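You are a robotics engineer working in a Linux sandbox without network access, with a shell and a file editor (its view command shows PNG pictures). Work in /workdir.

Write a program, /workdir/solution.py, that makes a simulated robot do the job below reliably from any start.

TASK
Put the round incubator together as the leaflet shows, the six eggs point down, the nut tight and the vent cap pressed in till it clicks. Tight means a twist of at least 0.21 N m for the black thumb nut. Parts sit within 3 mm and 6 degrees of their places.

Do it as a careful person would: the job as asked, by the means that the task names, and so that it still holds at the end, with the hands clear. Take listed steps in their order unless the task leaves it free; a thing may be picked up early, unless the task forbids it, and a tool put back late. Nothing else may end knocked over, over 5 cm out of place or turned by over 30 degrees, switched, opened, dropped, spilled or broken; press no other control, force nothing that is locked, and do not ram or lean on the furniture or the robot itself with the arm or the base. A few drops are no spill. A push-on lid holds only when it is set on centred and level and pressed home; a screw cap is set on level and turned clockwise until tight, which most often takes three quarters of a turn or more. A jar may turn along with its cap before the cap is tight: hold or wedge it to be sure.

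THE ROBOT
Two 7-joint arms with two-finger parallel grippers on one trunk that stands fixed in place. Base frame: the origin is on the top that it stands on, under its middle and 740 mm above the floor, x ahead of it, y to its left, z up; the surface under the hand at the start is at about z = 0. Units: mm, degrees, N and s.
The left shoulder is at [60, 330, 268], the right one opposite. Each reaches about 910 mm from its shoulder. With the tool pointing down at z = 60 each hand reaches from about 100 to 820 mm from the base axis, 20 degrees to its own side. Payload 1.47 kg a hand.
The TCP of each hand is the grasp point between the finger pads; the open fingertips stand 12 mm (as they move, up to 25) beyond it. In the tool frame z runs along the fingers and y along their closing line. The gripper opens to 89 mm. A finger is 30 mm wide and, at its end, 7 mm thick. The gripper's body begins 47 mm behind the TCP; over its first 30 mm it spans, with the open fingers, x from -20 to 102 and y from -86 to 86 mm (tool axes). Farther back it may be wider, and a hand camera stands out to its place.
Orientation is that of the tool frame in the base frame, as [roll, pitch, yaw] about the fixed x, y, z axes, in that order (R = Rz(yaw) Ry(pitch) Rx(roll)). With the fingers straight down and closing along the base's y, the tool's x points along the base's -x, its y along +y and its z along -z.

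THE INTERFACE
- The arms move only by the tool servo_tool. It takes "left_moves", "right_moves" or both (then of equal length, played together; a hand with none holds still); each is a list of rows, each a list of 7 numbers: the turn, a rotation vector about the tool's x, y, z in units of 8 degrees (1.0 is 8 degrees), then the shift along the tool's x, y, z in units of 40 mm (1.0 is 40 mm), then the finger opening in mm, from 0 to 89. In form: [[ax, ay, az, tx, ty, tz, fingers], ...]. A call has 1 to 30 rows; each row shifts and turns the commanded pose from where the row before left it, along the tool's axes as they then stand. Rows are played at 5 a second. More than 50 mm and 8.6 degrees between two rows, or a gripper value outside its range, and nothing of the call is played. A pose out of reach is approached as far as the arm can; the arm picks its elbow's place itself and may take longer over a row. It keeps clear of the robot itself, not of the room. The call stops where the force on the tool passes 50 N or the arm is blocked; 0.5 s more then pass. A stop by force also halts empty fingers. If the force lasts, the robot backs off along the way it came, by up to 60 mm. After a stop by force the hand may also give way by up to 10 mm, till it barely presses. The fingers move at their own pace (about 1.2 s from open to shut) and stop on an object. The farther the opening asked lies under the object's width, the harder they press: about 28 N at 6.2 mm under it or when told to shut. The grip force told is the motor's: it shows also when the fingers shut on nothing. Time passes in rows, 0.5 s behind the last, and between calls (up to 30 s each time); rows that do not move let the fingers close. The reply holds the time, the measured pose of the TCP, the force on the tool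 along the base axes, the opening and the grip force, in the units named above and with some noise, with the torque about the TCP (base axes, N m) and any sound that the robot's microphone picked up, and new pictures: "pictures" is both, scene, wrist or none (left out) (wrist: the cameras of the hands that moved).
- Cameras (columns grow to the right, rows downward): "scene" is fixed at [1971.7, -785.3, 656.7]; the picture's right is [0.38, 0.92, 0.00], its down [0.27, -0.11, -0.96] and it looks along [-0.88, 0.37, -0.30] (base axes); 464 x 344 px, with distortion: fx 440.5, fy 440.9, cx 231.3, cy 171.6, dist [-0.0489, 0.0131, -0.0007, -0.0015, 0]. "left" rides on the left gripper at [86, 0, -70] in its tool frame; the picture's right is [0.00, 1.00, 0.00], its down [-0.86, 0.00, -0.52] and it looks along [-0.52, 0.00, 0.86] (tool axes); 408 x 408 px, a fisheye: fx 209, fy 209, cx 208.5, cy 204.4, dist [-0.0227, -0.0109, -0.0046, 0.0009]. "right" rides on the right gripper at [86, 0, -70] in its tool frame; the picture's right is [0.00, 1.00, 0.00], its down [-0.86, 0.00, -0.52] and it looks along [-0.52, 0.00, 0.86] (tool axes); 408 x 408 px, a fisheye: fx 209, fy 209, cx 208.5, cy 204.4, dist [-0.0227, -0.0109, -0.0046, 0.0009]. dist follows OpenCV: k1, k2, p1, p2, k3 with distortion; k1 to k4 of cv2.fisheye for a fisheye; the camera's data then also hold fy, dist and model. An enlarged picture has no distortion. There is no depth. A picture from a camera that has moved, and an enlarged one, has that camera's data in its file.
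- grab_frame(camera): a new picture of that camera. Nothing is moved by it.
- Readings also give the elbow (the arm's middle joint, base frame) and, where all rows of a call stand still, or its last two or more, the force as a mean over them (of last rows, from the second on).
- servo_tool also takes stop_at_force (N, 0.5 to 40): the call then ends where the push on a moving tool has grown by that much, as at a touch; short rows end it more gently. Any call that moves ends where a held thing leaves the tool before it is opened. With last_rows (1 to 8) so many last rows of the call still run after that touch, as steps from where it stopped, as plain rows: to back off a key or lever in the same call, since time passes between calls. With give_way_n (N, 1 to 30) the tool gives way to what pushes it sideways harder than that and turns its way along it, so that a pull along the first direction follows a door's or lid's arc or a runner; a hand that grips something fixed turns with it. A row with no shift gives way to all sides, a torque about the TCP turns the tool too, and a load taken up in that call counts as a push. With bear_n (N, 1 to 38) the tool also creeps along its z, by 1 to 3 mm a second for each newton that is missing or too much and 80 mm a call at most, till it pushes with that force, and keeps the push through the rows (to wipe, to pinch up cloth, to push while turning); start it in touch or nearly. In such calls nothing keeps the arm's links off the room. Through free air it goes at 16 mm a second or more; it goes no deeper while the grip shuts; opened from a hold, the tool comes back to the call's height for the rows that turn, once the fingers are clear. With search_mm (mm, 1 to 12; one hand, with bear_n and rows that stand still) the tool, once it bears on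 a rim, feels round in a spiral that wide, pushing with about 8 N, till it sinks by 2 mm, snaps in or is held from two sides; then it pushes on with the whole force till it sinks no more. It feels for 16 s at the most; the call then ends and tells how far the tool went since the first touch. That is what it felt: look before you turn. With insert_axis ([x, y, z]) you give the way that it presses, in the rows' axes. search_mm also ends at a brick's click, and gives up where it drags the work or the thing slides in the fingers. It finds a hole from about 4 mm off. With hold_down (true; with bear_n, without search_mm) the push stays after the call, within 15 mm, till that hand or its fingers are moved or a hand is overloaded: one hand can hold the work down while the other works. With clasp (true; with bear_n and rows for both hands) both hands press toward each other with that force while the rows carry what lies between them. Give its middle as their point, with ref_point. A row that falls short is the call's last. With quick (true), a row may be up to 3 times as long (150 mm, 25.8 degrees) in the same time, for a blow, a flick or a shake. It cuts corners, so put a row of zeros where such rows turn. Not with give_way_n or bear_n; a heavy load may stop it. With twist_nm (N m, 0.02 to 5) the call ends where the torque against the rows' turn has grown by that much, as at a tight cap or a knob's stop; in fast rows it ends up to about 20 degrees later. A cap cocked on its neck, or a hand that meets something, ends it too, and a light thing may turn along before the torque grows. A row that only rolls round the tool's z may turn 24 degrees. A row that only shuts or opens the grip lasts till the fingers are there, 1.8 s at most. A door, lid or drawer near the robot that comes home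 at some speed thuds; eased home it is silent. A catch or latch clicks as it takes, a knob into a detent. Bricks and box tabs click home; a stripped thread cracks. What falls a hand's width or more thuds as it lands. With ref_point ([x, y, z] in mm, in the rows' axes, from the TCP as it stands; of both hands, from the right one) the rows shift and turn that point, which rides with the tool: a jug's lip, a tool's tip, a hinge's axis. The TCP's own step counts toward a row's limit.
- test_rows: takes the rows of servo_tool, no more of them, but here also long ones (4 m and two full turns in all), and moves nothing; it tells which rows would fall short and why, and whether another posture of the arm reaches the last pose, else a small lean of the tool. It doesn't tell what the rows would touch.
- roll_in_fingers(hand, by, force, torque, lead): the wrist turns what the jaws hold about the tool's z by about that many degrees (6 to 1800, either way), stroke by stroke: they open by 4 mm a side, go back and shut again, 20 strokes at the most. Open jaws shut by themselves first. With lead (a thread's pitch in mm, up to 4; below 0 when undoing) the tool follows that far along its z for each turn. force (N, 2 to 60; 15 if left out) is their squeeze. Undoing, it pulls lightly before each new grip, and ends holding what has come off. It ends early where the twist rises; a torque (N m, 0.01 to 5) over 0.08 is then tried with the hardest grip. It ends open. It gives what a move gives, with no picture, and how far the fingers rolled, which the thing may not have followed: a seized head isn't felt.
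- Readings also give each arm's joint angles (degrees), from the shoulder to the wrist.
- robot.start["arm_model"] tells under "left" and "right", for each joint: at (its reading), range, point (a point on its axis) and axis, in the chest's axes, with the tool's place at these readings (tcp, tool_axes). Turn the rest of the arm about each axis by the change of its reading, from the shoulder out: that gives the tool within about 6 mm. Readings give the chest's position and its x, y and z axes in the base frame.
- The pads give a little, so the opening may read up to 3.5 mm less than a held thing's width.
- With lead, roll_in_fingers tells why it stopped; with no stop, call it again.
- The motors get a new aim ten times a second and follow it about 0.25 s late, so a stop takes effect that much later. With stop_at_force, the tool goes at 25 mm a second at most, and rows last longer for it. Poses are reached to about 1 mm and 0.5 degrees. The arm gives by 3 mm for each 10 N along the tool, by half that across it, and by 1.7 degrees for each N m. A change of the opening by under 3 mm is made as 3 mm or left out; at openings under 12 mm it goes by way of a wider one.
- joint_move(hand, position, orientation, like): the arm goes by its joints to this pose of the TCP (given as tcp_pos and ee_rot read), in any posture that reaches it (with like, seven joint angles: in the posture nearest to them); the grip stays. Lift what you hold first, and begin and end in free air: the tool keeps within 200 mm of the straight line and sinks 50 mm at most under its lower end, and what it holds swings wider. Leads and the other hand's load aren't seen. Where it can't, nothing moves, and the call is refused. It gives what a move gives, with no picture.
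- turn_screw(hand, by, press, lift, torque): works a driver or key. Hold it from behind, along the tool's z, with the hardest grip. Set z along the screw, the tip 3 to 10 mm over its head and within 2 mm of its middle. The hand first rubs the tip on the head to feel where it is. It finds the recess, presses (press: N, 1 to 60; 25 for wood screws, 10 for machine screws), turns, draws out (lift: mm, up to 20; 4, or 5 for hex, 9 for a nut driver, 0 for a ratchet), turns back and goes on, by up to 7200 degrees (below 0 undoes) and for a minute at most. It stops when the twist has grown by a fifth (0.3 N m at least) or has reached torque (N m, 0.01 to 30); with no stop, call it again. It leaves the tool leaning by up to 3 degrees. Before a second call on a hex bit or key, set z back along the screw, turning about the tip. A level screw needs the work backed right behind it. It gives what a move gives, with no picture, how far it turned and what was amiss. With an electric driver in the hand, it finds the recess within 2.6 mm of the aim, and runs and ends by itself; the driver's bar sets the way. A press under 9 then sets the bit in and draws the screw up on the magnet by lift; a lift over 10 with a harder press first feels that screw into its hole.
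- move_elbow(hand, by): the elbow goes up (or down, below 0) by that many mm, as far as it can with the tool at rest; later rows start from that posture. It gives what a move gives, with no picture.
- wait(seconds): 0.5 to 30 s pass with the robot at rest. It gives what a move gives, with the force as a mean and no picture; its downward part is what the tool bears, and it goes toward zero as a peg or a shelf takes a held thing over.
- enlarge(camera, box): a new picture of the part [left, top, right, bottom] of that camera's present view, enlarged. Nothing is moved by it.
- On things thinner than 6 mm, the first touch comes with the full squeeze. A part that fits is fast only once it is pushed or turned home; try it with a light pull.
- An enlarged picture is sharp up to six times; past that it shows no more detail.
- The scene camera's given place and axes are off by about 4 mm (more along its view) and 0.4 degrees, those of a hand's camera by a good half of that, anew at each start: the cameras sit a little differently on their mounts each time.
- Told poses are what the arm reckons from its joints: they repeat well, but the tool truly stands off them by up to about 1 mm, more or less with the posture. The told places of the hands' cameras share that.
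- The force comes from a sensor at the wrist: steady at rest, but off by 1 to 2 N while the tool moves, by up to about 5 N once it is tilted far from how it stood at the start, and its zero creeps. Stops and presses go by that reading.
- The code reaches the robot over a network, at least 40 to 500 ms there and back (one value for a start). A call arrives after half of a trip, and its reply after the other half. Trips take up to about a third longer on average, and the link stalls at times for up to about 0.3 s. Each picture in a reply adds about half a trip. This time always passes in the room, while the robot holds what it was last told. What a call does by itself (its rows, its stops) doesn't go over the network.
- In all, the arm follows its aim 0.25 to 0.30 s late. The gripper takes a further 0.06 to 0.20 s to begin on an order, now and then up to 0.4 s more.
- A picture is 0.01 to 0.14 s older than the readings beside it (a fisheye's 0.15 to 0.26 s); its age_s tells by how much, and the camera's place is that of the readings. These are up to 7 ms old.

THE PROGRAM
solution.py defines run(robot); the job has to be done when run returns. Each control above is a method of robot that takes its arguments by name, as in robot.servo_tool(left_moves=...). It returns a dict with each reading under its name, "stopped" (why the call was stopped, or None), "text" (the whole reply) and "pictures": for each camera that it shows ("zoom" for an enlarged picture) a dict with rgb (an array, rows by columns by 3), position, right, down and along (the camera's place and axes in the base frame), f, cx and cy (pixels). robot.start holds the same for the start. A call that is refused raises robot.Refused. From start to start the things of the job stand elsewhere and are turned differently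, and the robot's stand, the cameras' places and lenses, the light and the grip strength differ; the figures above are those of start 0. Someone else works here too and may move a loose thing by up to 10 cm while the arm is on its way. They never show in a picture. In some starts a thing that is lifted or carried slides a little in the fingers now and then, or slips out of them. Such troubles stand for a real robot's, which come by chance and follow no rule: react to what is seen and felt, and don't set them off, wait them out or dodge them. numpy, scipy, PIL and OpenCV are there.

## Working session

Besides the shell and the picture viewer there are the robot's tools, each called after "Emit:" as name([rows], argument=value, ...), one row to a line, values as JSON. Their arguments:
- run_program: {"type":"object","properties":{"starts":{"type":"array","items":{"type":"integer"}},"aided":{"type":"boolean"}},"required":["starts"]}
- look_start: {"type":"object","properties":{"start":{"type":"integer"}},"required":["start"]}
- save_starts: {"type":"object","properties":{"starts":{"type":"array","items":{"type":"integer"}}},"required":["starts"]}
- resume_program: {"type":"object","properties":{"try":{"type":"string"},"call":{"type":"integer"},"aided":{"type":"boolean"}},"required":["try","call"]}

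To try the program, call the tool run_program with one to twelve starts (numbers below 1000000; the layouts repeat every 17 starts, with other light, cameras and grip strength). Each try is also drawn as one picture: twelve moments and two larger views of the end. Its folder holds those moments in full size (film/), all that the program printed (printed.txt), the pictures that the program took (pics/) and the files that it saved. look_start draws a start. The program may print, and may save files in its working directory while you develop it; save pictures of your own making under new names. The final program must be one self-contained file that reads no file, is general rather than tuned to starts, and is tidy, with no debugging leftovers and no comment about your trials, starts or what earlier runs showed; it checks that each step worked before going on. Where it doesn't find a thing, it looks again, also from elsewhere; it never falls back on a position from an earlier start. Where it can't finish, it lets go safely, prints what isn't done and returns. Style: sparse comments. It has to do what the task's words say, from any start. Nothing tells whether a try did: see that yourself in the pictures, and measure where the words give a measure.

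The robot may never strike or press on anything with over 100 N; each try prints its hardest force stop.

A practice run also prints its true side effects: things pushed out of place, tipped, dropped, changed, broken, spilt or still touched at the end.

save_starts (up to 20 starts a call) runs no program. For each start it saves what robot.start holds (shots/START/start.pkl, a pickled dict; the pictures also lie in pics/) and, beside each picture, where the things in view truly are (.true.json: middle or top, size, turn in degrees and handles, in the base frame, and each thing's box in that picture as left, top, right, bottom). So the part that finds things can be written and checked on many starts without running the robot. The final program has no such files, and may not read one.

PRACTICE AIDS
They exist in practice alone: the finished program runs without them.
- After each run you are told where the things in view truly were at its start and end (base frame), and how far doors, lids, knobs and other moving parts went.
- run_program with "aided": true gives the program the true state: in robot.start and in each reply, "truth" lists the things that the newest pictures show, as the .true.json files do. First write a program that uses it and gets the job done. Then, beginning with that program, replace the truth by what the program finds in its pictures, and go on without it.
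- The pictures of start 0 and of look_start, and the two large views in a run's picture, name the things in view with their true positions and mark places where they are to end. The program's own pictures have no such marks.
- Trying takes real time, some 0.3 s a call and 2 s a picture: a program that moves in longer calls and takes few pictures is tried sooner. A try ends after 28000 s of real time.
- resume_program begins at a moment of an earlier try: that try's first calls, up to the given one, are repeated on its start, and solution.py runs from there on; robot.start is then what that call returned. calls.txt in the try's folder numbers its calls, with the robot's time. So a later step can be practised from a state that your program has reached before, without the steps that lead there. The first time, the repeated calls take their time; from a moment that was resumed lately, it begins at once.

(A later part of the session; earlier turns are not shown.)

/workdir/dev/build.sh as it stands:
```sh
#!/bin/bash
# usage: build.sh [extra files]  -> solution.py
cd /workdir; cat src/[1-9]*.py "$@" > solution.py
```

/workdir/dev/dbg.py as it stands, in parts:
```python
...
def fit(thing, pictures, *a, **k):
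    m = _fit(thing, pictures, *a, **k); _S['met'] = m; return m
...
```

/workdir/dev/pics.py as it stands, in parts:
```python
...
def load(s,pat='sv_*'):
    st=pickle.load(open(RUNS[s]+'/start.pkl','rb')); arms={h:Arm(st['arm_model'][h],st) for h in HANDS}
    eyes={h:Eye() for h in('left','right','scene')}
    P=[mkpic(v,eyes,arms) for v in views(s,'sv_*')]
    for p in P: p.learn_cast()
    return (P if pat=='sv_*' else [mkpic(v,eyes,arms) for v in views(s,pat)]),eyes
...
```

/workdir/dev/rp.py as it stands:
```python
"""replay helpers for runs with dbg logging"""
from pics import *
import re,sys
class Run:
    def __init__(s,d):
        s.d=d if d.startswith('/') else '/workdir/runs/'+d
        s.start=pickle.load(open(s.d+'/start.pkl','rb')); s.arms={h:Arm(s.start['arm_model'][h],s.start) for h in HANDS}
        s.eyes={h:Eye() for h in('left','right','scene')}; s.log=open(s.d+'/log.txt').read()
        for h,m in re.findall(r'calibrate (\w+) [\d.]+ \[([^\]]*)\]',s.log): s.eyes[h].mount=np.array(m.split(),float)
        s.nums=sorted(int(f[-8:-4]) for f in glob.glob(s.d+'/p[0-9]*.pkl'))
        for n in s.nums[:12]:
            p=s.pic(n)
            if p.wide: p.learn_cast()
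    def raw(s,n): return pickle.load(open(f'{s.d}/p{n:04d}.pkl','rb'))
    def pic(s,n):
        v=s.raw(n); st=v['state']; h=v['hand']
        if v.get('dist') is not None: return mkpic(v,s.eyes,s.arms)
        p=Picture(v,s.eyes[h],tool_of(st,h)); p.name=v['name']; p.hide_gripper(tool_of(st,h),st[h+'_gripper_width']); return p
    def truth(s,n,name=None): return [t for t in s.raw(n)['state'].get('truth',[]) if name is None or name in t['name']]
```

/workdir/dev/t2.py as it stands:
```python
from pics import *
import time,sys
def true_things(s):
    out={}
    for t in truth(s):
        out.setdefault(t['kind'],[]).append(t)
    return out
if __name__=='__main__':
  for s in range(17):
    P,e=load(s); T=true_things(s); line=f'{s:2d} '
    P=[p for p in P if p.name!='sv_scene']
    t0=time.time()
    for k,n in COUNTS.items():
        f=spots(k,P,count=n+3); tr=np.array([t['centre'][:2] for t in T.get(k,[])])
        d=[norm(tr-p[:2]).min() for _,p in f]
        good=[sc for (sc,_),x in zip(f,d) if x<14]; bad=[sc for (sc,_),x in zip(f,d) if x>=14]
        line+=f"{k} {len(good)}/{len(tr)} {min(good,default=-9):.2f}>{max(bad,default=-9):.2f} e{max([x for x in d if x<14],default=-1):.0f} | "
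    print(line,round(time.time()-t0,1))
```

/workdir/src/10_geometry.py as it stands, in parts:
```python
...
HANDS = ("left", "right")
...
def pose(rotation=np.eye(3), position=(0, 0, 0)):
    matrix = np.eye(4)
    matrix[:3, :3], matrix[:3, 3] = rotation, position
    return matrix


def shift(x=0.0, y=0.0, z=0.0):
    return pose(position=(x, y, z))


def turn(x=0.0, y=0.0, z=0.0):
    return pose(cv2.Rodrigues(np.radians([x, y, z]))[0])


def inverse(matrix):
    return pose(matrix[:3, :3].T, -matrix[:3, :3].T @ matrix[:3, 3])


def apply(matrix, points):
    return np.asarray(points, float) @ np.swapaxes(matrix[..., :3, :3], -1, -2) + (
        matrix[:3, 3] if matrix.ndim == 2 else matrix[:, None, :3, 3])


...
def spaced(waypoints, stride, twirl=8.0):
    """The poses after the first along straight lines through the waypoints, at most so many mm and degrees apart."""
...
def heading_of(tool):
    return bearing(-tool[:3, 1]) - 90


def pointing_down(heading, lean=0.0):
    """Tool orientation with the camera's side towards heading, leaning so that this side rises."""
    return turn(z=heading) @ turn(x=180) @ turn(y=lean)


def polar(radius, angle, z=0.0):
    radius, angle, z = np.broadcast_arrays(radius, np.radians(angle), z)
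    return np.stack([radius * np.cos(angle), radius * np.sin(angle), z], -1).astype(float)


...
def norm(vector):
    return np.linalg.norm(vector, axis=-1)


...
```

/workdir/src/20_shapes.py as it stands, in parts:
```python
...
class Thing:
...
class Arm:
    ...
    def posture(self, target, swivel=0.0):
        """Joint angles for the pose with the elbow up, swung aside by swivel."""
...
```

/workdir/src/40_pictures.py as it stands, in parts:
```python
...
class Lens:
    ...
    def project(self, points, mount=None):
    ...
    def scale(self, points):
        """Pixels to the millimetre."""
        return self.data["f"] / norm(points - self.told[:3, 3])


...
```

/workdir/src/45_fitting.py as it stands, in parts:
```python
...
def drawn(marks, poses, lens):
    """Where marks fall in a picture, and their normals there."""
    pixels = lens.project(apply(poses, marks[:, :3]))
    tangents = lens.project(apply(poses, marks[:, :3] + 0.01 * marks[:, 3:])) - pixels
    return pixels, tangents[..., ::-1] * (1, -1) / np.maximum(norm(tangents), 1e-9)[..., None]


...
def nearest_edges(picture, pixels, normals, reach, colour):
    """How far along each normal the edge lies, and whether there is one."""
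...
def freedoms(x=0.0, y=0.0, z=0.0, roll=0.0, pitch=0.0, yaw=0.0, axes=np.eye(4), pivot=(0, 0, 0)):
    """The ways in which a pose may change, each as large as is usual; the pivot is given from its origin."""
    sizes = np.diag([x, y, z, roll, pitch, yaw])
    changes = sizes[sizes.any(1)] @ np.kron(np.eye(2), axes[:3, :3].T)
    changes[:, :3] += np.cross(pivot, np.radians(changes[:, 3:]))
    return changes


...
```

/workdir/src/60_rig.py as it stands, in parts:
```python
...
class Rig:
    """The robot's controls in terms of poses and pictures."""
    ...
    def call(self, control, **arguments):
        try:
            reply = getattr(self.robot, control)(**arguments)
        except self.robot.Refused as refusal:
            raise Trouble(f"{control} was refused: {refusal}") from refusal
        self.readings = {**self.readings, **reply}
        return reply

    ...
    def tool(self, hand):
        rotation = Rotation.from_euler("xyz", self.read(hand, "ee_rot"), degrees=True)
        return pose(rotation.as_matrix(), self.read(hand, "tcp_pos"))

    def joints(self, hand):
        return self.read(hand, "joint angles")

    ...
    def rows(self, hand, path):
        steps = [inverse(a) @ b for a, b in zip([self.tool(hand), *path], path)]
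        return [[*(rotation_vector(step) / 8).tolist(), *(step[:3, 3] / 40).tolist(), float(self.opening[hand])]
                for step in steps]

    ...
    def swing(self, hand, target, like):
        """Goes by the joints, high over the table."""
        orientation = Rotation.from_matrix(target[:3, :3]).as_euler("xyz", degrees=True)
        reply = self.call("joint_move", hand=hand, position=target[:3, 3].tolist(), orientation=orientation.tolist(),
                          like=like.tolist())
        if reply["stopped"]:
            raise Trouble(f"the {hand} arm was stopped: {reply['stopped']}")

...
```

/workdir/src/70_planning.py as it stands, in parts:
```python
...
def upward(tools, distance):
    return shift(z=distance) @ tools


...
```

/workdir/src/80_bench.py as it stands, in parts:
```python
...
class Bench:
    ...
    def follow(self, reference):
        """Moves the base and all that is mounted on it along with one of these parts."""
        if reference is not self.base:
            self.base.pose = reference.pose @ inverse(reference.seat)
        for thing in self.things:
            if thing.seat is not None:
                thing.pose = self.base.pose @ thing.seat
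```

View /tmp/a.png

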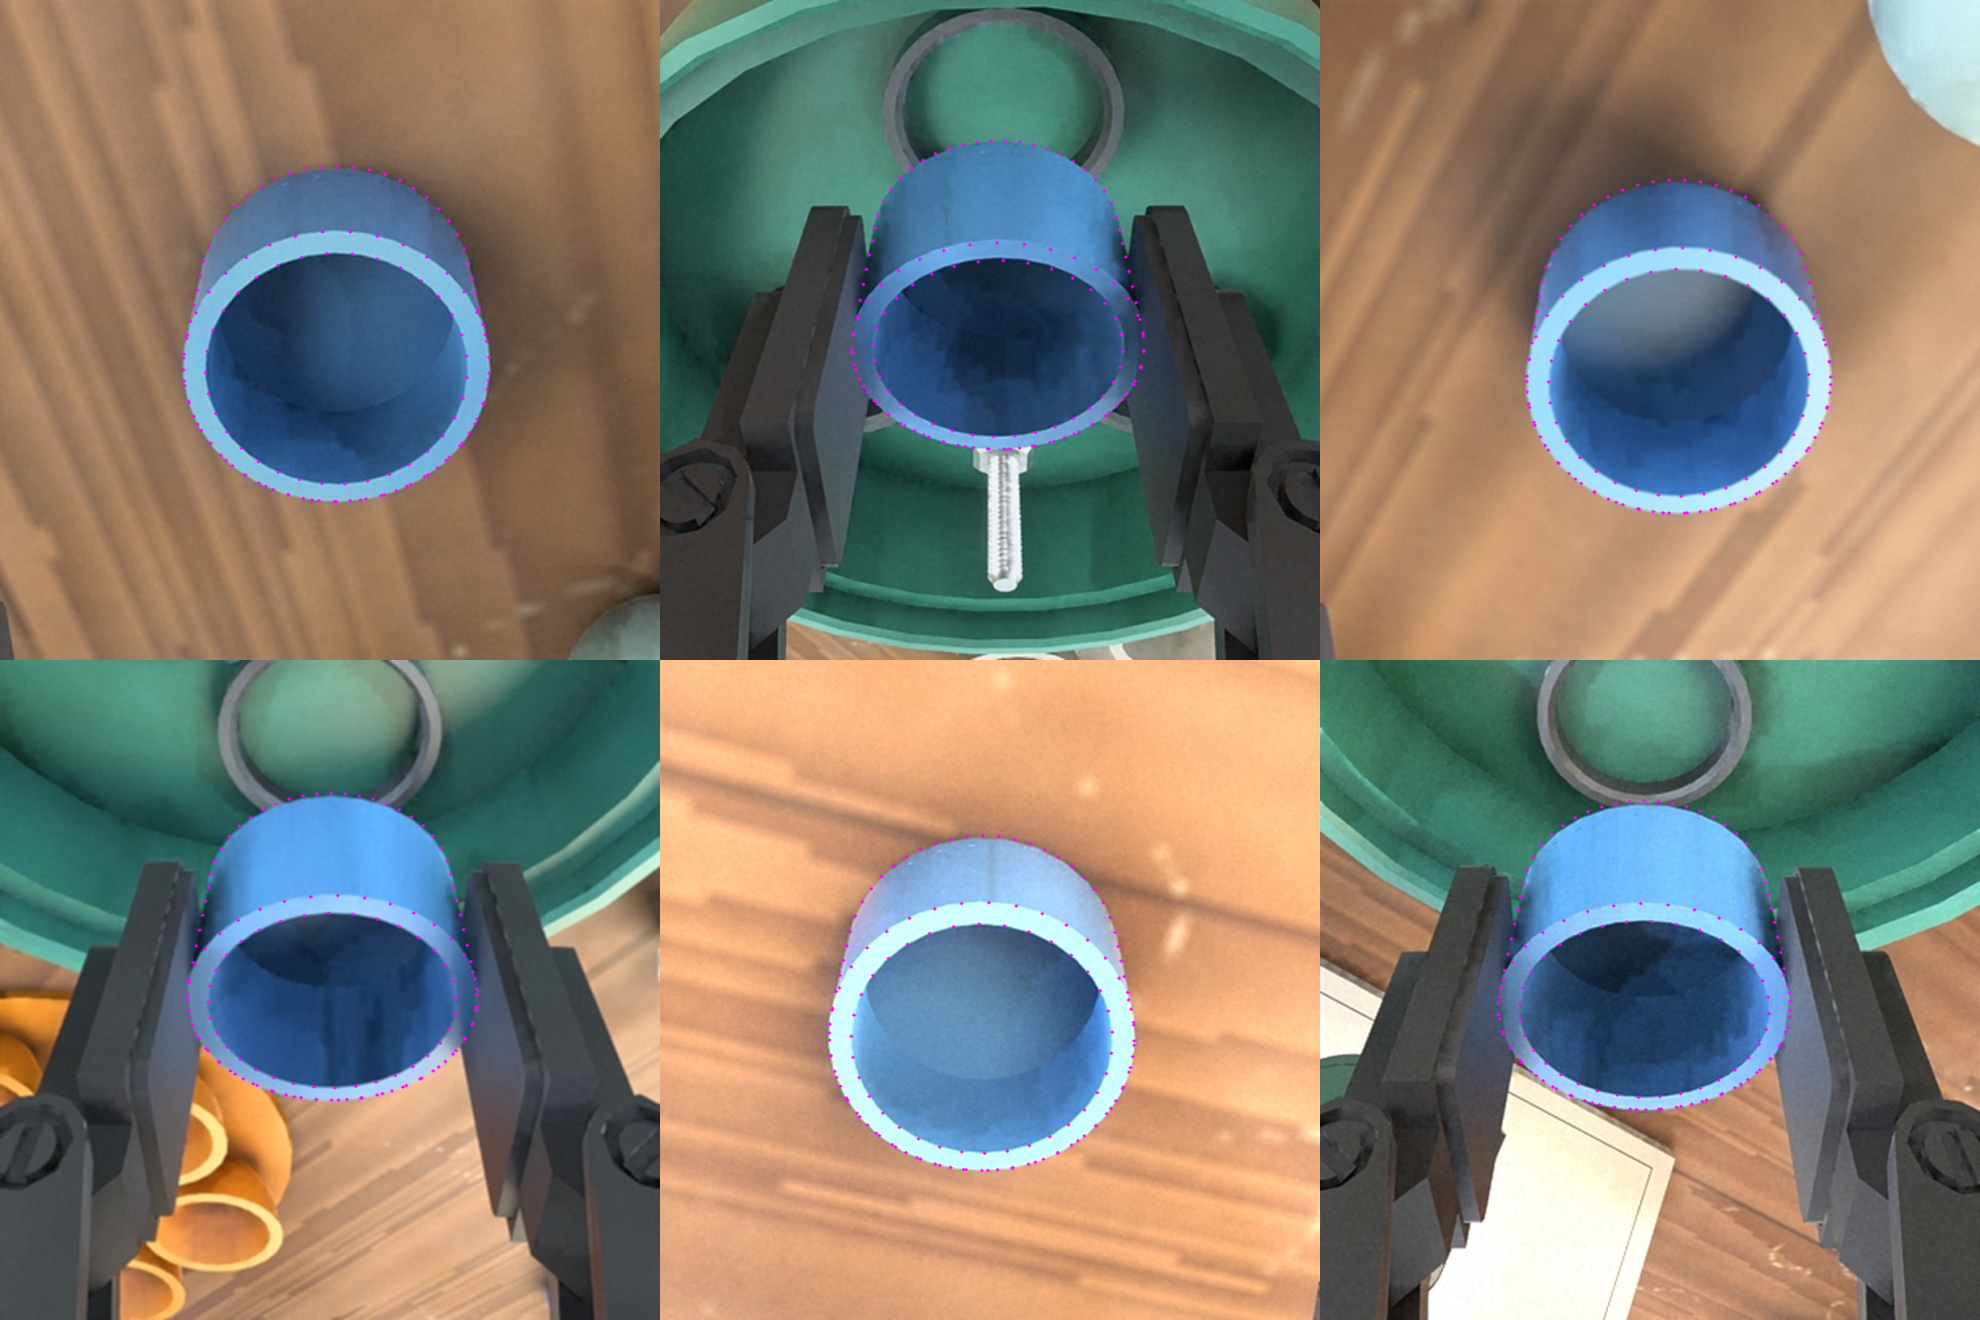

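```bash
cd /workdir/dev && cat > a2.py <<'EOF'
from rp import *
from scipy.optimize import least_squares
def scan(p,P,r,z,angles,reach=2.0,c=(0,0)):
    marks=np.c_[polar(r,angles,z)+(*c,0),polar(1,angles+90)]
    px,nr=drawn(marks,P,p); off,found,_=nearest_edges(p,px,nr,reach*p.scale(P[:3,3]),None)
    px2=p.project(apply(P,polar(r+1,angles,z)+(*c,0))); k=((px2-px)*nr).sum(1)
    return np.where(found,r+off/k,np.nan)
def harm(r,angles,n=2):
    a=np.radians(angles); A=np.array([1+0*a]+[f(k*a) for k in range(1,n+1) for f in(np.cos,np.sin)]).T; ok=np.isfinite(r)
    s=least_squares(lambda v:A[ok]@v-r[ok],np.r_[np.nanmedian(r),np.zeros(2*n)],loss='cauchy',f_scale=.15); return s.x,np.median(abs(s.fun))
if __name__=='__main__':
  for d,a,b in (('017_start4',67,73),('017_start8',68,74),('017_start8',91,97)):
    R=Run(d)
    for n in (a,b):
        p=R.pic(n); T=min(R.truth(n,'pot'),key=lambda t:norm(np.array(t['centre'])-p.tool[:3,3]))
        t=Thing('pot',shift(*T['centre'])@shift(z=-12.5)@turn(z=heading_of(p.tool)))
        t.pose[2,3]=0 if n==a else p.tool[2,3]-34.7
        fit(t,[p],freedoms(3,3),(3,2,1.5,1,.7,.7)); ang=np.arange(0,360,3.)
        print(d,n,t.pose[:3,3],'in tool',(inverse(p.tool)@t.pose)[:3,3])
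        for r,z,an in((20.85,25,ang),(17.85,25,ang)):
            print('   ',r,z,*harm(scan(p,t.pose,r,z,an,1.2),an))
        an=np.arange(-50,51,10.); print('    bottom',scan(p,t.pose,20.85,0,an))
EOF
python a2.py
```

```text
017_start4 67 [458.2  252.38   0.  ] in tool [  2.63  -0.68 109.59]
    20.85 25 [20.77  0.03  0.01 -0.01  0.  ] 0.024926204967908205
    17.85 25 [17.7   0.03  0.01  0.01 -0.  ] 0.021098528595949517
    bottom [20.45 20.36 20.39 20.36 20.25 20.23 20.31 20.35 20.32 20.36 20.49]
017_start4 73 [476.99  19.2   62.6 ] in tool [ 0.34 -0.13 34.7 ]
    20.85 25 [20.61  0.1   0.35  0.02 -0.06] 0.033327398141004494
    17.85 25 [17.56  0.1   0.34  0.02 -0.04] 0.020696368839397294
    bottom [19.69 19.63 19.64 19.53 19.51 19.58 19.7  19.78 19.92 20.05 20.35]
017_start8 68 [ 321.6  -149.77    0.  ] in tool [ -1.23   2.01 110.2 ]
    20.85 25 [20.77  0.02 -0.01 -0.01  0.  ] 0.031119852130782277
    17.85 25 [17.65  0.04 -0.    0.01  0.  ] 0.0208586400257893
    bottom [20.62 20.42 20.31 20.21 20.17 20.3  20.14 20.2  20.2  20.38 20.37]
017_start8 74 [371.52 -22.25  76.1 ] in tool [-0.07 -0.77 34.7 ]
    20.85 25 [20.73 -0.04 -0.12  0.01 -0.05] 0.02457022043163093
    17.85 25 [17.61 -0.02 -0.12 -0.02 -0.05] 0.017466300427184223
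    bottom [20.28 20.24 20.02 19.91 19.78 19.87 19.8  19.84 19.85 20.09 20.19]
017_start8 91 [ 231.1  -307.11    0.  ] in tool [  0.27  -0.75 109.5 ]
    20.85 25 [20.81  0.03  0.01 -0.02  0.01] 0.025632426456152047
    17.85 25 [17.67  0.04  0.03  0.01  0.01] 0.023132035231082426
    bottom [20.62 20.44 20.36 20.35 20.4  20.29 20.3  20.38 20.48 20.46 20.51]
017_start8 97 [378.    67.13  87.3 ] in tool [-0.46  0.95 34.7 ]
    20.85 25 [20.74 -0.04  0.13  0.06  0.09] 0.024058610937743197
    17.85 25 [17.66 -0.01  0.15  0.02  0.07] 0.021205368471552077
    bottom [20.15 19.92 19.77 19.77 19.78 21.43 19.72 19.83 20.   20.03 20.19]
```

```bash
cd /workdir && tail -8 runs/017_start8/calls.txt | cut -c1-600; cat runs/017_start8/printed.txt | head; ls runs/017_start8/film; cat dev/t8.py; cat dev/explib.py | head -60
```

```text
105 200.4 s servo_tool
106 201.6 s servo_tool
107 201.9 s enlarge
108 204.7 s servo_tool
109 207.3 s joint_move
110 209.3 s servo_tool
111 210.7 s servo_tool
112 213.7 s joint_move
Not done: the left hand did not get through: out of reach
00_0s.png
01_13s.png
02_32s.png
03_44s.png
04_64s.png
05_82s.png
06_93s.png
07_125s.png
08_140s.png
09_158s.png
10_197s.png
11_214s.png
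from pics import *
import time,sys
from t2 import true_things
class FakeRig:
    def __init__(s,st): s.arms={h:Arm(st['arm_model'][h],st) for h in HANDS}
def bench_of(s):
    P,e=load(s); T=true_things(s); st=pickle.load(open(RUNS[s]+'/start.pkl','rb'))
    P=[p for p in P if p.name!='sv_scene' and p.name[-1] not in '01']
    b=Bench(FakeRig(st)); b.table=Table(P); b.stand=find_stand(P,b.table)
    for k,L in T.items():
        for t in L:
            if k=='leaflet': continue
            c=np.array(t['centre'],float)
            if k=='base': p=shift(*(c[:2]-polar(8,t['yaw']-90)[:2]))@turn(z=t['yaw']-90)
            elif t['tilt']>5: p=shift(*c)@turn(z={1:135,12:60}.get(s,0))@turn(y=t['tilt'])@shift(z=-27.5)
            else: p=shift(*c[:2],max(0,t['foot_top_z'][0]))@turn(z=t['yaw'])
            b.things.append(Thing(k,p))
    return b
if __name__=='__main__':
  for s in map(int,sys.argv[1:]):
    b=bench_of(s); line=f'{s}: '; t0=time.time()
    for k in SEATS:
        n=0
        while (loose:=[t for t in b.named(k) if t.seat is None]) and n<12:
            n+=1; t1=time.time()
            try: p=b.plan(loose)
            except Trouble as e:
                line+=f'[FAIL {k} {[t.pose[:2,3].round() for t in loose]} {time.time()-t1:.0f}s] '
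                for t in loose: b.things.remove(t)
                break
            t=p.thing; tool=t.pose@p.grasp
            line+=f"{k[:3]}{p.hand[0].upper()}{np.sign(tool[2,0])*lean_of(tool):.0f}{'' if p.final else '>'+str(p.goal[:2,3].round())}{'(%ds)'%(time.time()-t1) if time.time()-t1>2 else ''} "
            t.pose=p.goal
            if p.final: t.seat=inverse(b.base.pose)@p.goal
    print(line,round(time.time()-t0))
import numpy as np, cv2, pickle, time
from scipy.spatial.transform import Rotation as Rot
np.set_printoptions(precision=2, suppress=True, linewidth=200)
def rotv(v): return Rot.from_rotvec(v).as_matrix()
def logm(R): return Rot.from_matrix(R).as_rotvec()
def down(psi):
    c,s=np.cos(np.radians(psi)),np.sin(np.radians(psi))
    return np.array([[c,s,0],[s,-c,0],[0,0,-1.]])
class Bot:
    def __init__(s,robot):
        s.r=robot; s.st=dict(robot.start); s.n=0; s.w={'left':89,'right':89}; s.shots=[]
    def upd(s,r):
        s.st.update({k:v for k,v in r.items() if k!='pictures'}); return r
    def pose(s,h):
        return np.array(s.st[h+'_tcp_pos'],float), Rot.from_euler('xyz',s.st[h+'_ee_rot'],degrees=True).as_matrix()
    def rows(s,h,p1,R1,w=None,step=45,start=None,ang=8):
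        p0,R0=start or s.pose(h); p1=np.array(p1,float)
        w=s.w[h] if w is None else w
        v=logm(R0.T@R1)
        n=int(max(1,np.ceil(np.linalg.norm(p1-p0)/step),np.ceil(np.degrees(np.linalg.norm(v))/ang)))
        out=[];R=R0
        for i in range(n):
            out.append([*(np.degrees(v)/n/8),*(R.T@(p1-p0)/n/40),w]); R=R@rotv(v/n)
        return [[float(x) for x in r] for r in out]
    def go(s,h,p,R=None,w=None,step=45,ang=8,verbose=True,**kw):
        if R is None: R=s.pose(h)[1]
        if w is not None: s.w[h]=w
        rows=s.rows(h,p,R,w,step,ang=ang)
        for i in range(0,len(rows),30):
            r=s.upd(s.r.servo_tool(**{h+'_moves':rows[i:i+30]},**kw))
            if r['stopped']: break
        p1,R1=s.pose(h)
        if verbose: print('go',h,np.array(p,float),'err',p1-p,np.degrees(logm(R.T@R1)),'q',s.st[h+'_joint angles'],'elb',s.st[h+'_elbow'],'F',s.st[h+'_wrist_force'],'w',s.st[h+'_gripper_width'],s.st[h+'_grip_force'],'t',s.st['t'],r['stopped'])
        return r
    def grip(s,h,w):
        s.w[h]=w
        r=s.upd(s.r.servo_tool(**{h+'_moves':[[0,0,0,0,0,0,w]]}))
        print('grip',h,w,'->',s.st[h+'_gripper_width'],s.st[h+'_grip_force'],s.st[h+'_wrist_force'])
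        return r
    def keep(s,name,p,h):
        d=dict(p); d['name']=name; d['hand']=h
        d['state']={k:v for k,v in s.st.items() if k not in('pictures','text','arm_model')}
        s.shots.append(d); pickle.dump(d,open(name+'.pkl','wb')); cv2.imwrite(name+'.png',p['rgb'][...,::-1]); return d
    def frame(s,cam,name):
        r=s.upd(s.r.grab_frame(camera=cam)); return s.keep(name,r['pictures'][cam],cam)
    def camera(s,cam):
        c=dict(s.r.start['pictures'][cam]) if cam in s.r.start.get('pictures',{}) else dict(CAM0[cam])
        if cam!='scene':
            p,R=s.pose(cam)
            c['position']=p+R@[86,0,-70]; c['right']=R@[0,1,0]; c['down']=R@[-.857,0,-.515]; c['along']=R@[-.515,0,.857]
        return c
    def zoom(s,cam,P,rad,name):
        c=s.camera(cam); uv=project(c,np.array([P],float))[0]
        d=np.linalg.norm(np.array(P)-c['position']); k=c['f']*rad/d
        W,H=(464,344) if cam=='scene' else (408,408)
        box=[int(max(0,uv[0]-k)),int(max(0,uv[1]-k)),int(min(W,uv[0]+k)),int(min(H,uv[1]+k))]
        r=s.upd(s.r.enlarge(camera=cam,box=box)); return s.keep(name,r['pictures']['zoom'],cam)
CAM0={h:dict(f=209.,fy=209.,cx=208.5,cy=204.4,dist=[-0.0227,-0.0109,-0.0046,0.0009],model='fisheye') for h in('left','right')}
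def project(c,P):
    Q=(np.asarray(P,float)-c['position'])@np.array([c['right'],c['down'],c['along']]).T
```

View /workdir/runs/017_start8/film.png

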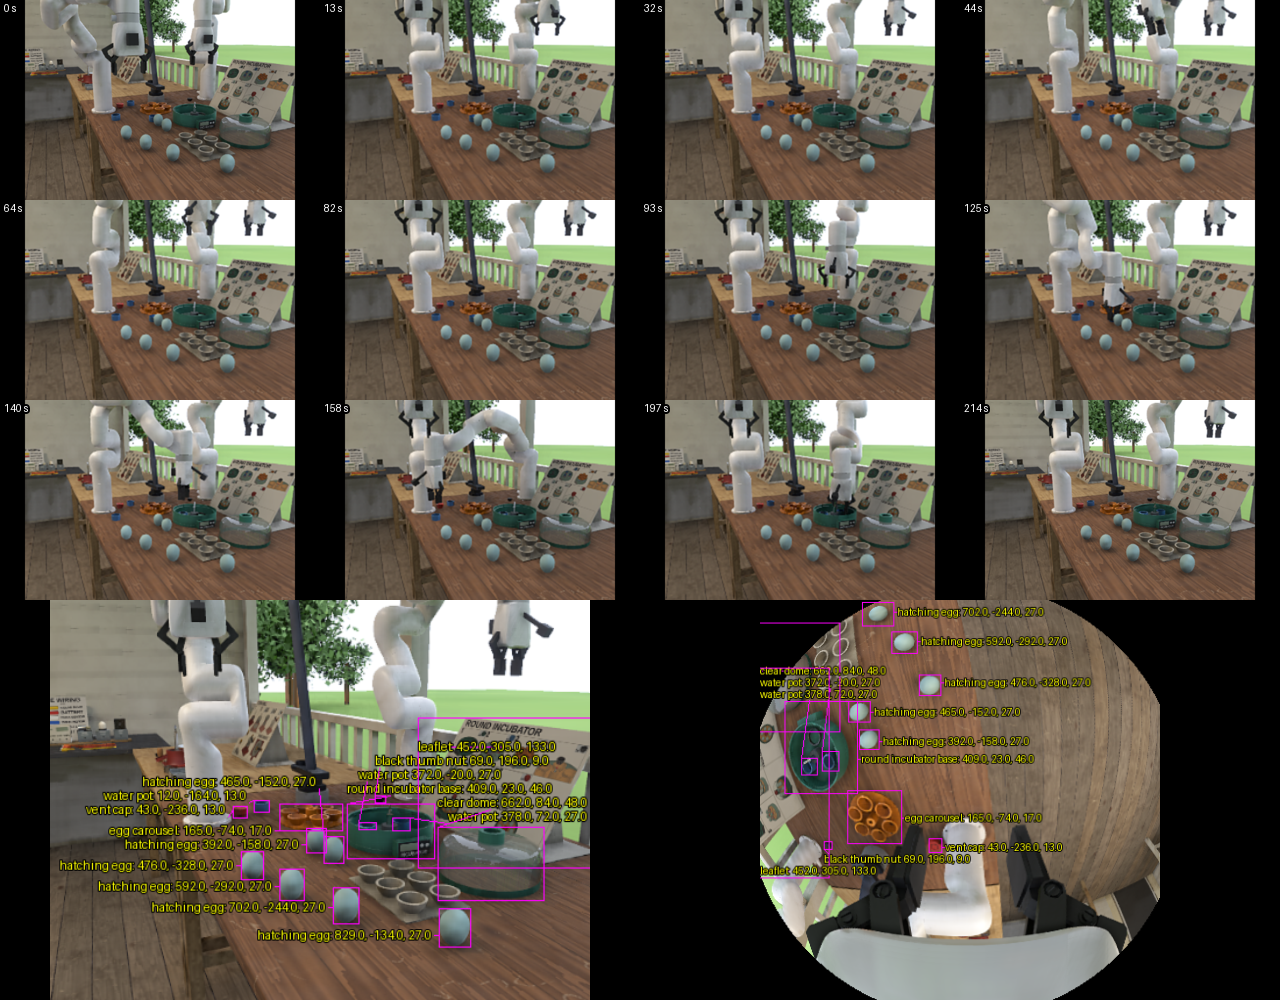

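```bash
cd /workdir && cat > dev/e11.py <<'EOF'

import pickle as _pk
np.set_printoptions(precision=1, suppress=True, linewidth=220, legacy='1.25')
def run(robot):
    st=_pk.load(open('/workdir/runs/017_start8/start.pkl','rb'))
    robot.start={**st,**robot.start,'pictures':st['pictures']}
    rig=Rig(robot); f=open('log.txt','w')
    print(rig.tool('left'),rig.joints('left'),file=f)
    def test(hand,path):
        r=rig.call('test_rows',**{f'{hand}_moves':rig.rows(hand,path)})
        return {k:v for k,v in r.items() if not k.startswith(('left_','right_','chest','truth','pictures','text'))},r['text']
    hover=shift(14.8,-160,110)@pointing_down(-90)
    print(test('left',spaced([rig.tool('left'),hover],30)),file=f)
    for hand in HANDS:
      for lean in (0,24,45,-24):
        for h in range(0,360,45):
            print(hand,lean,h,test(hand,[shift(12,-164,20)@pointing_down(h,lean)@shift(z=-15)])[0],file=f)
EOF
dev/build.sh dev/e11.py
```

```text
(no output)
```

Emit:
resume_program(try="017_start8", call=109, aided=true)

```text
start 8: the program ran to its end; ended at 226 s after 65 calls; force stops 0; side effects: none; picture: runs/018_start8/film.png
truly, at the start (base frame, mm): round incubator base middle [410.0, 20.0, 46.0], turned 86.0 degrees; water pot middle [12.0, -164.0, 13.0], turned 162.0 degrees; water pot middle [231.0, -306.0, 13.0], turned -97.0 degrees; water pot middle [322.0, -151.0, 13.0], turned 56.0 degrees; egg carousel middle [165.0, -74.0, 17.0], turned -2.0 degrees; hatching egg middle [476.0, -328.0, 27.0], turned 84.0 degrees; hatching egg middle [592.0, -292.0, 27.0], turned -116.0 degrees; hatching egg middle [702.0, -244.0, 27.0], turned -74.0 degrees; hatching egg middle [465.0, -152.0, 27.0], turned 20.0 degrees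; hatching egg middle [392.0, -158.0, 27.0], turned -15.0 degrees; hatching egg middle [829.0, -134.0, 27.0], turned -122.0 degrees; clear dome middle [662.0, 84.0, 48.0], turned -4.0 degrees; black thumb nut middle [69.0, 196.0, 9.0], turned -127.0 degrees; vent cap middle [43.0, -236.0, 13.0], turned 63.0 degrees; leaflet middle [452.0, 305.0, 133.0], turned -1.0 degrees; hatching egg holder middle [655.0, -100.0, 13.0], turned 0.0 degrees
truly, at the end (base frame, mm): round incubator base middle [409.0, 23.0, 46.0], turned 85.0 degrees; water pot middle [12.0, -164.0, 13.0], turned 162.0 degrees; water pot middle [378.0, 72.0, 27.0], turned -66.0 degrees; water pot middle [372.0, -20.0, 27.0], turned 65.0 degrees; egg carousel middle [165.0, -74.0, 17.0], turned -2.0 degrees; hatching egg middle [476.0, -328.0, 27.0], turned 84.0 degrees; hatching egg middle [592.0, -292.0, 27.0], turned -116.0 degrees; hatching egg middle [702.0, -244.0, 27.0], turned -74.0 degrees; hatching egg middle [465.0, -152.0, 27.0], turned 20.0 degrees; hatching egg middle [392.0, -158.0, 27.0], turned -15.0 degrees; hatching egg middle [829.0, -134.0, 27.0], turned -122.0 degrees; clear dome middle [662.0, 84.0, 48.0], turned -4.0 degrees; black thumb nut middle [69.0, 196.0, 9.0], turned -127.0 degrees; vent cap middle [43.0, -236.0, 13.0], turned 63.0 degrees
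```

```bash
cd /workdir && cut -c1-520 runs/018_start8/log.txt | head -14; echo; tail -n +14 runs/018_start8/log.txt | cut -c1-260 | awk 'NR%3==0'
```

```text
[[  0.   -1.   -0.   21.8]
 [ -1.    0.   -0.  -90.3]
 [  0.    0.   -1.  400.1]
 [  0.    0.    0.    1. ]] [91.6 -9.4  3.  98.8  0.7 90.5  4.7]
({'stopped': None, 'left hand would fall short': 'row 3, 4, 5, 6, 7, 8, 9, 10 (row 3: the arm would meet the other arm; short by 14.0 mm and 0.0 degrees; no clear posture reaches the last pose from here; it does with the tool turned by [0.0, -15.0, 0.0] degrees about the base axes)'}, 'left hand would fall short: row 3, 4, 5, 6, 7, 8, 9, 10 (row 3: the arm would meet the other arm; short by 14.0 mm and 0.0 degrees; no clear posture reaches the last pose from here; it does with the tool turned by [0.0, -15.0, 0.0] d
left 0 0 {'stopped': None, 'left hand would fall short': 'row 1 (row 1: the arm would meet the other arm; short by 288.0 mm and 69.0 degrees; no clear posture reaches the last pose from here; it does with the tool turned by [0.0, -15.0, 0.0] degrees about the base axes)'}
left 0 45 {'stopped': None, 'left hand would fall short': 'row 1 (row 1: the arm would meet the other arm; short by 123.0 mm and 44.0 degrees; no clear posture reaches the last pose from here; it does with the tool turned by [0.0, -15.0, 0.0] degrees about the base axes)'}
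left 0 90 {'stopped': None, 'left hand would fall short': 'row 1 (row 1: the arm would meet the other arm; short by 241.0 mm and 116.0 degrees; no clear posture reaches the last pose from here; it does with the tool turned by [-15.0, 0.0, 0.0] degrees about the base axes)'}
left 0 135 {'stopped': None, 'left hand would fall short': 'row 1 (row 1: the arm would meet the other arm; short by 217.0 mm and 79.0 degrees; no clear posture reaches the last pose from here; it does with the tool turned by [-11.0, 11.0, 0.0] degrees about the base axes)'}
left 0 180 {'stopped': None, 'left hand would fall short': 'row 1 (row 1: the arm would meet the other arm; short by 288.0 mm and 69.0 degrees; no clear posture reaches the last pose from here; it does with the tool turned by [-15.0, 0.0, 0.0] degrees about the base axes)'}
left 0 225 {'stopped': None, 'left hand would fall short': 'row 1 (row 1: the arm would meet the other arm; short by 294.0 mm and 36.0 degrees; no clear posture reaches the last pose from here; it does with the tool turned by [-11.0, -11.0, 0.0] degrees about the base axes)'}
left 0 270 {'stopped': None, 'left hand would fall short': 'row 1 (row 1: the arm would meet the other arm; short by 294.0 mm and 0.0 degrees; no clear posture reaches the last pose from here; it does with the tool turned by [0.0, -15.0, 0.0] degrees about the base axes)'}
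left 0 315 {'stopped': None, 'left hand would fall short': 'row 1 (row 1: the arm would meet the other arm; short by 296.0 mm and 36.0 degrees; no clear posture reaches the last pose from here; it does with the tool turned by [0.0, -15.0, 0.0] degrees about the base axes)'}
left 24 0 {'stopped': None, 'left hand would fall short': 'row 1 (row 1: the arm would meet the other arm; short by 274.0 mm and 68.0 degrees; another posture of the arm reaches the last pose)'}

left 24 90 {'stopped': None, 'left hand would fall short': 'row 1 (row 1: the arm would meet the other arm; short by 254.0 mm and 122.0 degrees; no clear posture reaches the last pose from here; it does with the tool turned by [0.0, -27.0, -12.0] degrees about
left 24 225 {'stopped': None, 'left hand would fall short': 'row 1 (row 1: the arm would meet the other arm; short by 274.0 mm and 38.0 degrees; another posture of the arm reaches the last pose)'}
left 45 0 {'stopped': None, 'left hand would fall short': 'row 1 (row 1: the arm would meet the other arm; short by 254.0 mm and 66.0 degrees; another posture of the arm reaches the last pose)'}
left 45 135 {'stopped': None, 'left hand would fall short': 'row 1 (row 1: the arm would meet the other arm; short by 265.0 mm and 97.0 degrees; no clear posture reaches the last pose from here; it does with the tool turned by [-8.0, 7.0, 11.0] degrees about t
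left 45 270 {'stopped': None, 'left hand would fall short': "row 1 (row 1: the arm would meet the robot's body; short by 62.0 mm and 8.0 degrees; no clear posture reaches the last pose from here; it does with the tool turned by [0.0, 11.0, -11.0] degrees about
left -24 45 {'stopped': None, 'every row is in reach': ''}
left -24 180 {'stopped': None, 'left hand would fall short': 'row 1 (row 1: the arm would meet the other arm; short by 299.0 mm and 74.0 degrees; another posture of the arm reaches the last pose)'}
left -24 315 {'stopped': None, 'left hand would fall short': 'row 1 (row 1: the arm would meet the other arm; short by 309.0 mm and 42.0 degrees; no clear posture reaches the last pose from here; it does with the tool turned by [-21.0, -21.0, 0.0] degrees abou
right 0 90 {'stopped': None, 'right hand would fall short': "row 1 (row 1: the arm would meet the robot's body; short by 226.0 mm and 41.0 degrees; another posture of the arm reaches the last pose)"}
right 0 225 {'stopped': None, 'right hand would fall short': "row 1 (row 1: the arm would meet the robot's body; short by 281.0 mm and 63.0 degrees; no clear posture reaches the last pose from here; it does with the tool turned by [-11.0, -11.0, 0.0] degrees a
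right 24 0 {'stopped': None, 'right hand would fall short': "row 1 (row 1: the arm would meet the robot's body; short by 267.0 mm and 13.0 degrees; another posture of the arm reaches the last pose)"}
right 24 135 {'stopped': None, 'right hand would fall short': "row 1 (row 1: the arm would meet the robot's body; short by 232.0 mm and 61.0 degrees; no clear posture reaches the last pose from here; it does with the tool turned by [-10.0, 10.0, 6.0] degrees a
right 24 270 {'stopped': None, 'right hand would fall short': "row 1 (row 1: the arm would meet the robot's body; short by 278.0 mm and 42.0 degrees; another posture of the arm reaches the last pose)"}
right 45 45 {'stopped': None, 'right hand would fall short': "row 1 (row 1: the arm would meet the robot's body; short by 302.0 mm and 38.0 degrees; another posture of the arm reaches the last pose)"}
right 45 180 {'stopped': None, 'right hand would fall short': 'row 1 (row 1: the arm would meet the other arm; short by 73.0 mm and 23.0 degrees; another posture of the arm reaches the last pose)'}
right 45 315 {'stopped': None, 'right hand would fall short': "row 1 (row 1: the arm would meet the robot's body; short by 282.0 mm and 29.0 degrees; another posture of the arm reaches the last pose)"}
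right -24 90 {'stopped': None, 'right hand would fall short': "row 1 (row 1: the arm would meet the robot's body; short by 16.0 mm and 3.0 degrees; no clear posture reaches the last pose from here; it does with the tool turned by [11.0, 10.0, -4.0] degrees abo
right -24 225 {'stopped': None, 'right hand would fall short': "row 1 (row 1: the arm would meet the robot's body; short by 304.0 mm and 69.0 degrees; no clear posture reaches the last pose from here; it does with the tool turned by [-10.0, -10.0, -6.0] degree
```

```bash
cd /workdir && cat > dev/e11.py <<'EOF'

import pickle as _pk, re
np.set_printoptions(precision=1, suppress=True, linewidth=220, legacy='1.25')
def run(robot):
    st=_pk.load(open('/workdir/runs/017_start8/start.pkl','rb'))
    robot.start={**st,**robot.start,'pictures':st['pictures']}
    rig=Rig(robot); f=open('log.txt','w'); out=[]
    def scan(hand,tag,centre,direction,z,heading,lean,r0):
        poses=[shift(*(np.r_[centre,z]+polar(r,direction)))@pointing_down(heading,lean) for r in np.arange(r0,r0-27*9,-9)]
        top=upward(poses[0],400-z); arm=rig.arms[hand]
        try:
            j=arm.posture(top)
            if j is None: return
            rig.swing(hand,top,j)
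        except Trouble as e:
            print(hand,tag,direction,z,heading,'no swing',file=f); return
        r=rig.call('test_rows',**{f'{hand}_moves':rig.rows(hand,poses)})
        m=re.search(r'\(row (\d+): ([^;]*);',r['text'])
        if m:
            i=int(m.group(1))-1
            J=arm.follow(rig.joints(hand),spaced([top,poses[0],poses[i]],30))
            out.append((hand,tag,poses[i],None if J is None else J[-1],m.group(2),rig.joints(HANDS[hand=='left'])))
            print(hand,tag,'dir',direction,'z',z,'heading',heading,'limit r',r0-9*i,m.group(2),file=f,flush=True)
        else: print(hand,tag,direction,z,heading,'free to',r0-26*9,file=f,flush=True)
    for d in (30,60,90):
        for h in (d-180+45,-10,-170 if d>60 else -60):
            for z in (35,110,250,400): scan('left','other',(60,-330),d,z,h,0,320)
    for d in (0,45,-45):
        for h in (d-90,-150 if d<=0 else -100):
            for z in (35,110,250,400): scan('left','mast',(0,0),d,z,h,0,260)
    for d in (0,-45,-90):
        for h in (d,d+90,d-90):
            for z in (35,110,250,400): scan('left','own',(60,330),d,z,h,0,330 if d>-90 else 260)
    _pk.dump(out,open('out.pkl','wb'))
EOF
dev/build.sh dev/e11.py
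```

```text
(no output)
```

Emit:
resume_program(try="017_start8", call=109, aided=true)

```text
start 8: the program ran to its end; ended at 375 s after 189 calls; force stops 0; side effects: none; picture: runs/019_start8/film.png
truly, at the start (base frame, mm): round incubator base middle [410.0, 20.0, 46.0], turned 86.0 degrees; water pot middle [12.0, -164.0, 13.0], turned 162.0 degrees; water pot middle [231.0, -306.0, 13.0], turned -97.0 degrees; water pot middle [322.0, -151.0, 13.0], turned 56.0 degrees; egg carousel middle [165.0, -74.0, 17.0], turned -2.0 degrees; hatching egg middle [476.0, -328.0, 27.0], turned 84.0 degrees; hatching egg middle [592.0, -292.0, 27.0], turned -116.0 degrees; hatching egg middle [702.0, -244.0, 27.0], turned -74.0 degrees; hatching egg middle [465.0, -152.0, 27.0], turned 20.0 degrees; hatching egg middle [392.0, -158.0, 27.0], turned -15.0 degrees; hatching egg middle [829.0, -134.0, 27.0], turned -122.0 degrees; clear dome middle [662.0, 84.0, 48.0], turned -4.0 degrees; black thumb nut middle [69.0, 196.0, 9.0], turned -127.0 degrees; vent cap middle [43.0, -236.0, 13.0], turned 63.0 degrees; leaflet middle [452.0, 305.0, 133.0], turned -1.0 degrees; hatching egg holder middle [655.0, -100.0, 13.0], turned 0.0 degrees
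truly, at the end (base frame, mm): round incubator base middle [409.0, 23.0, 46.0], turned 85.0 degrees; water pot middle [12.0, -164.0, 13.0], turned 162.0 degrees; water pot middle [378.0, 72.0, 27.0], turned -66.0 degrees; water pot middle [372.0, -20.0, 27.0], turned 65.0 degrees; egg carousel middle [165.0, -74.0, 17.0], turned -2.0 degrees; hatching egg middle [476.0, -328.0, 27.0], turned 84.0 degrees; hatching egg middle [592.0, -292.0, 27.0], turned -116.0 degrees; hatching egg middle [702.0, -244.0, 27.0], turned -74.0 degrees; hatching egg middle [465.0, -152.0, 27.0], turned 20.0 degrees; hatching egg middle [392.0, -158.0, 27.0], turned -15.0 degrees; hatching egg middle [829.0, -134.0, 27.0], turned -122.0 degrees; clear dome middle [662.0, 84.0, 48.0], turned -4.0 degrees; black thumb nut middle [69.0, 196.0, 9.0], turned -127.0 degrees; vent cap middle [43.0, -236.0, 13.0], turned 63.0 degrees
```

```bash
cd /workdir && cat runs/019_start8/log.txt | sed 's/the arm would meet//; s/heading/h/; s/left //' | paste - - | column -t -s $'\t'
```

```text
bash: column: command not found
```

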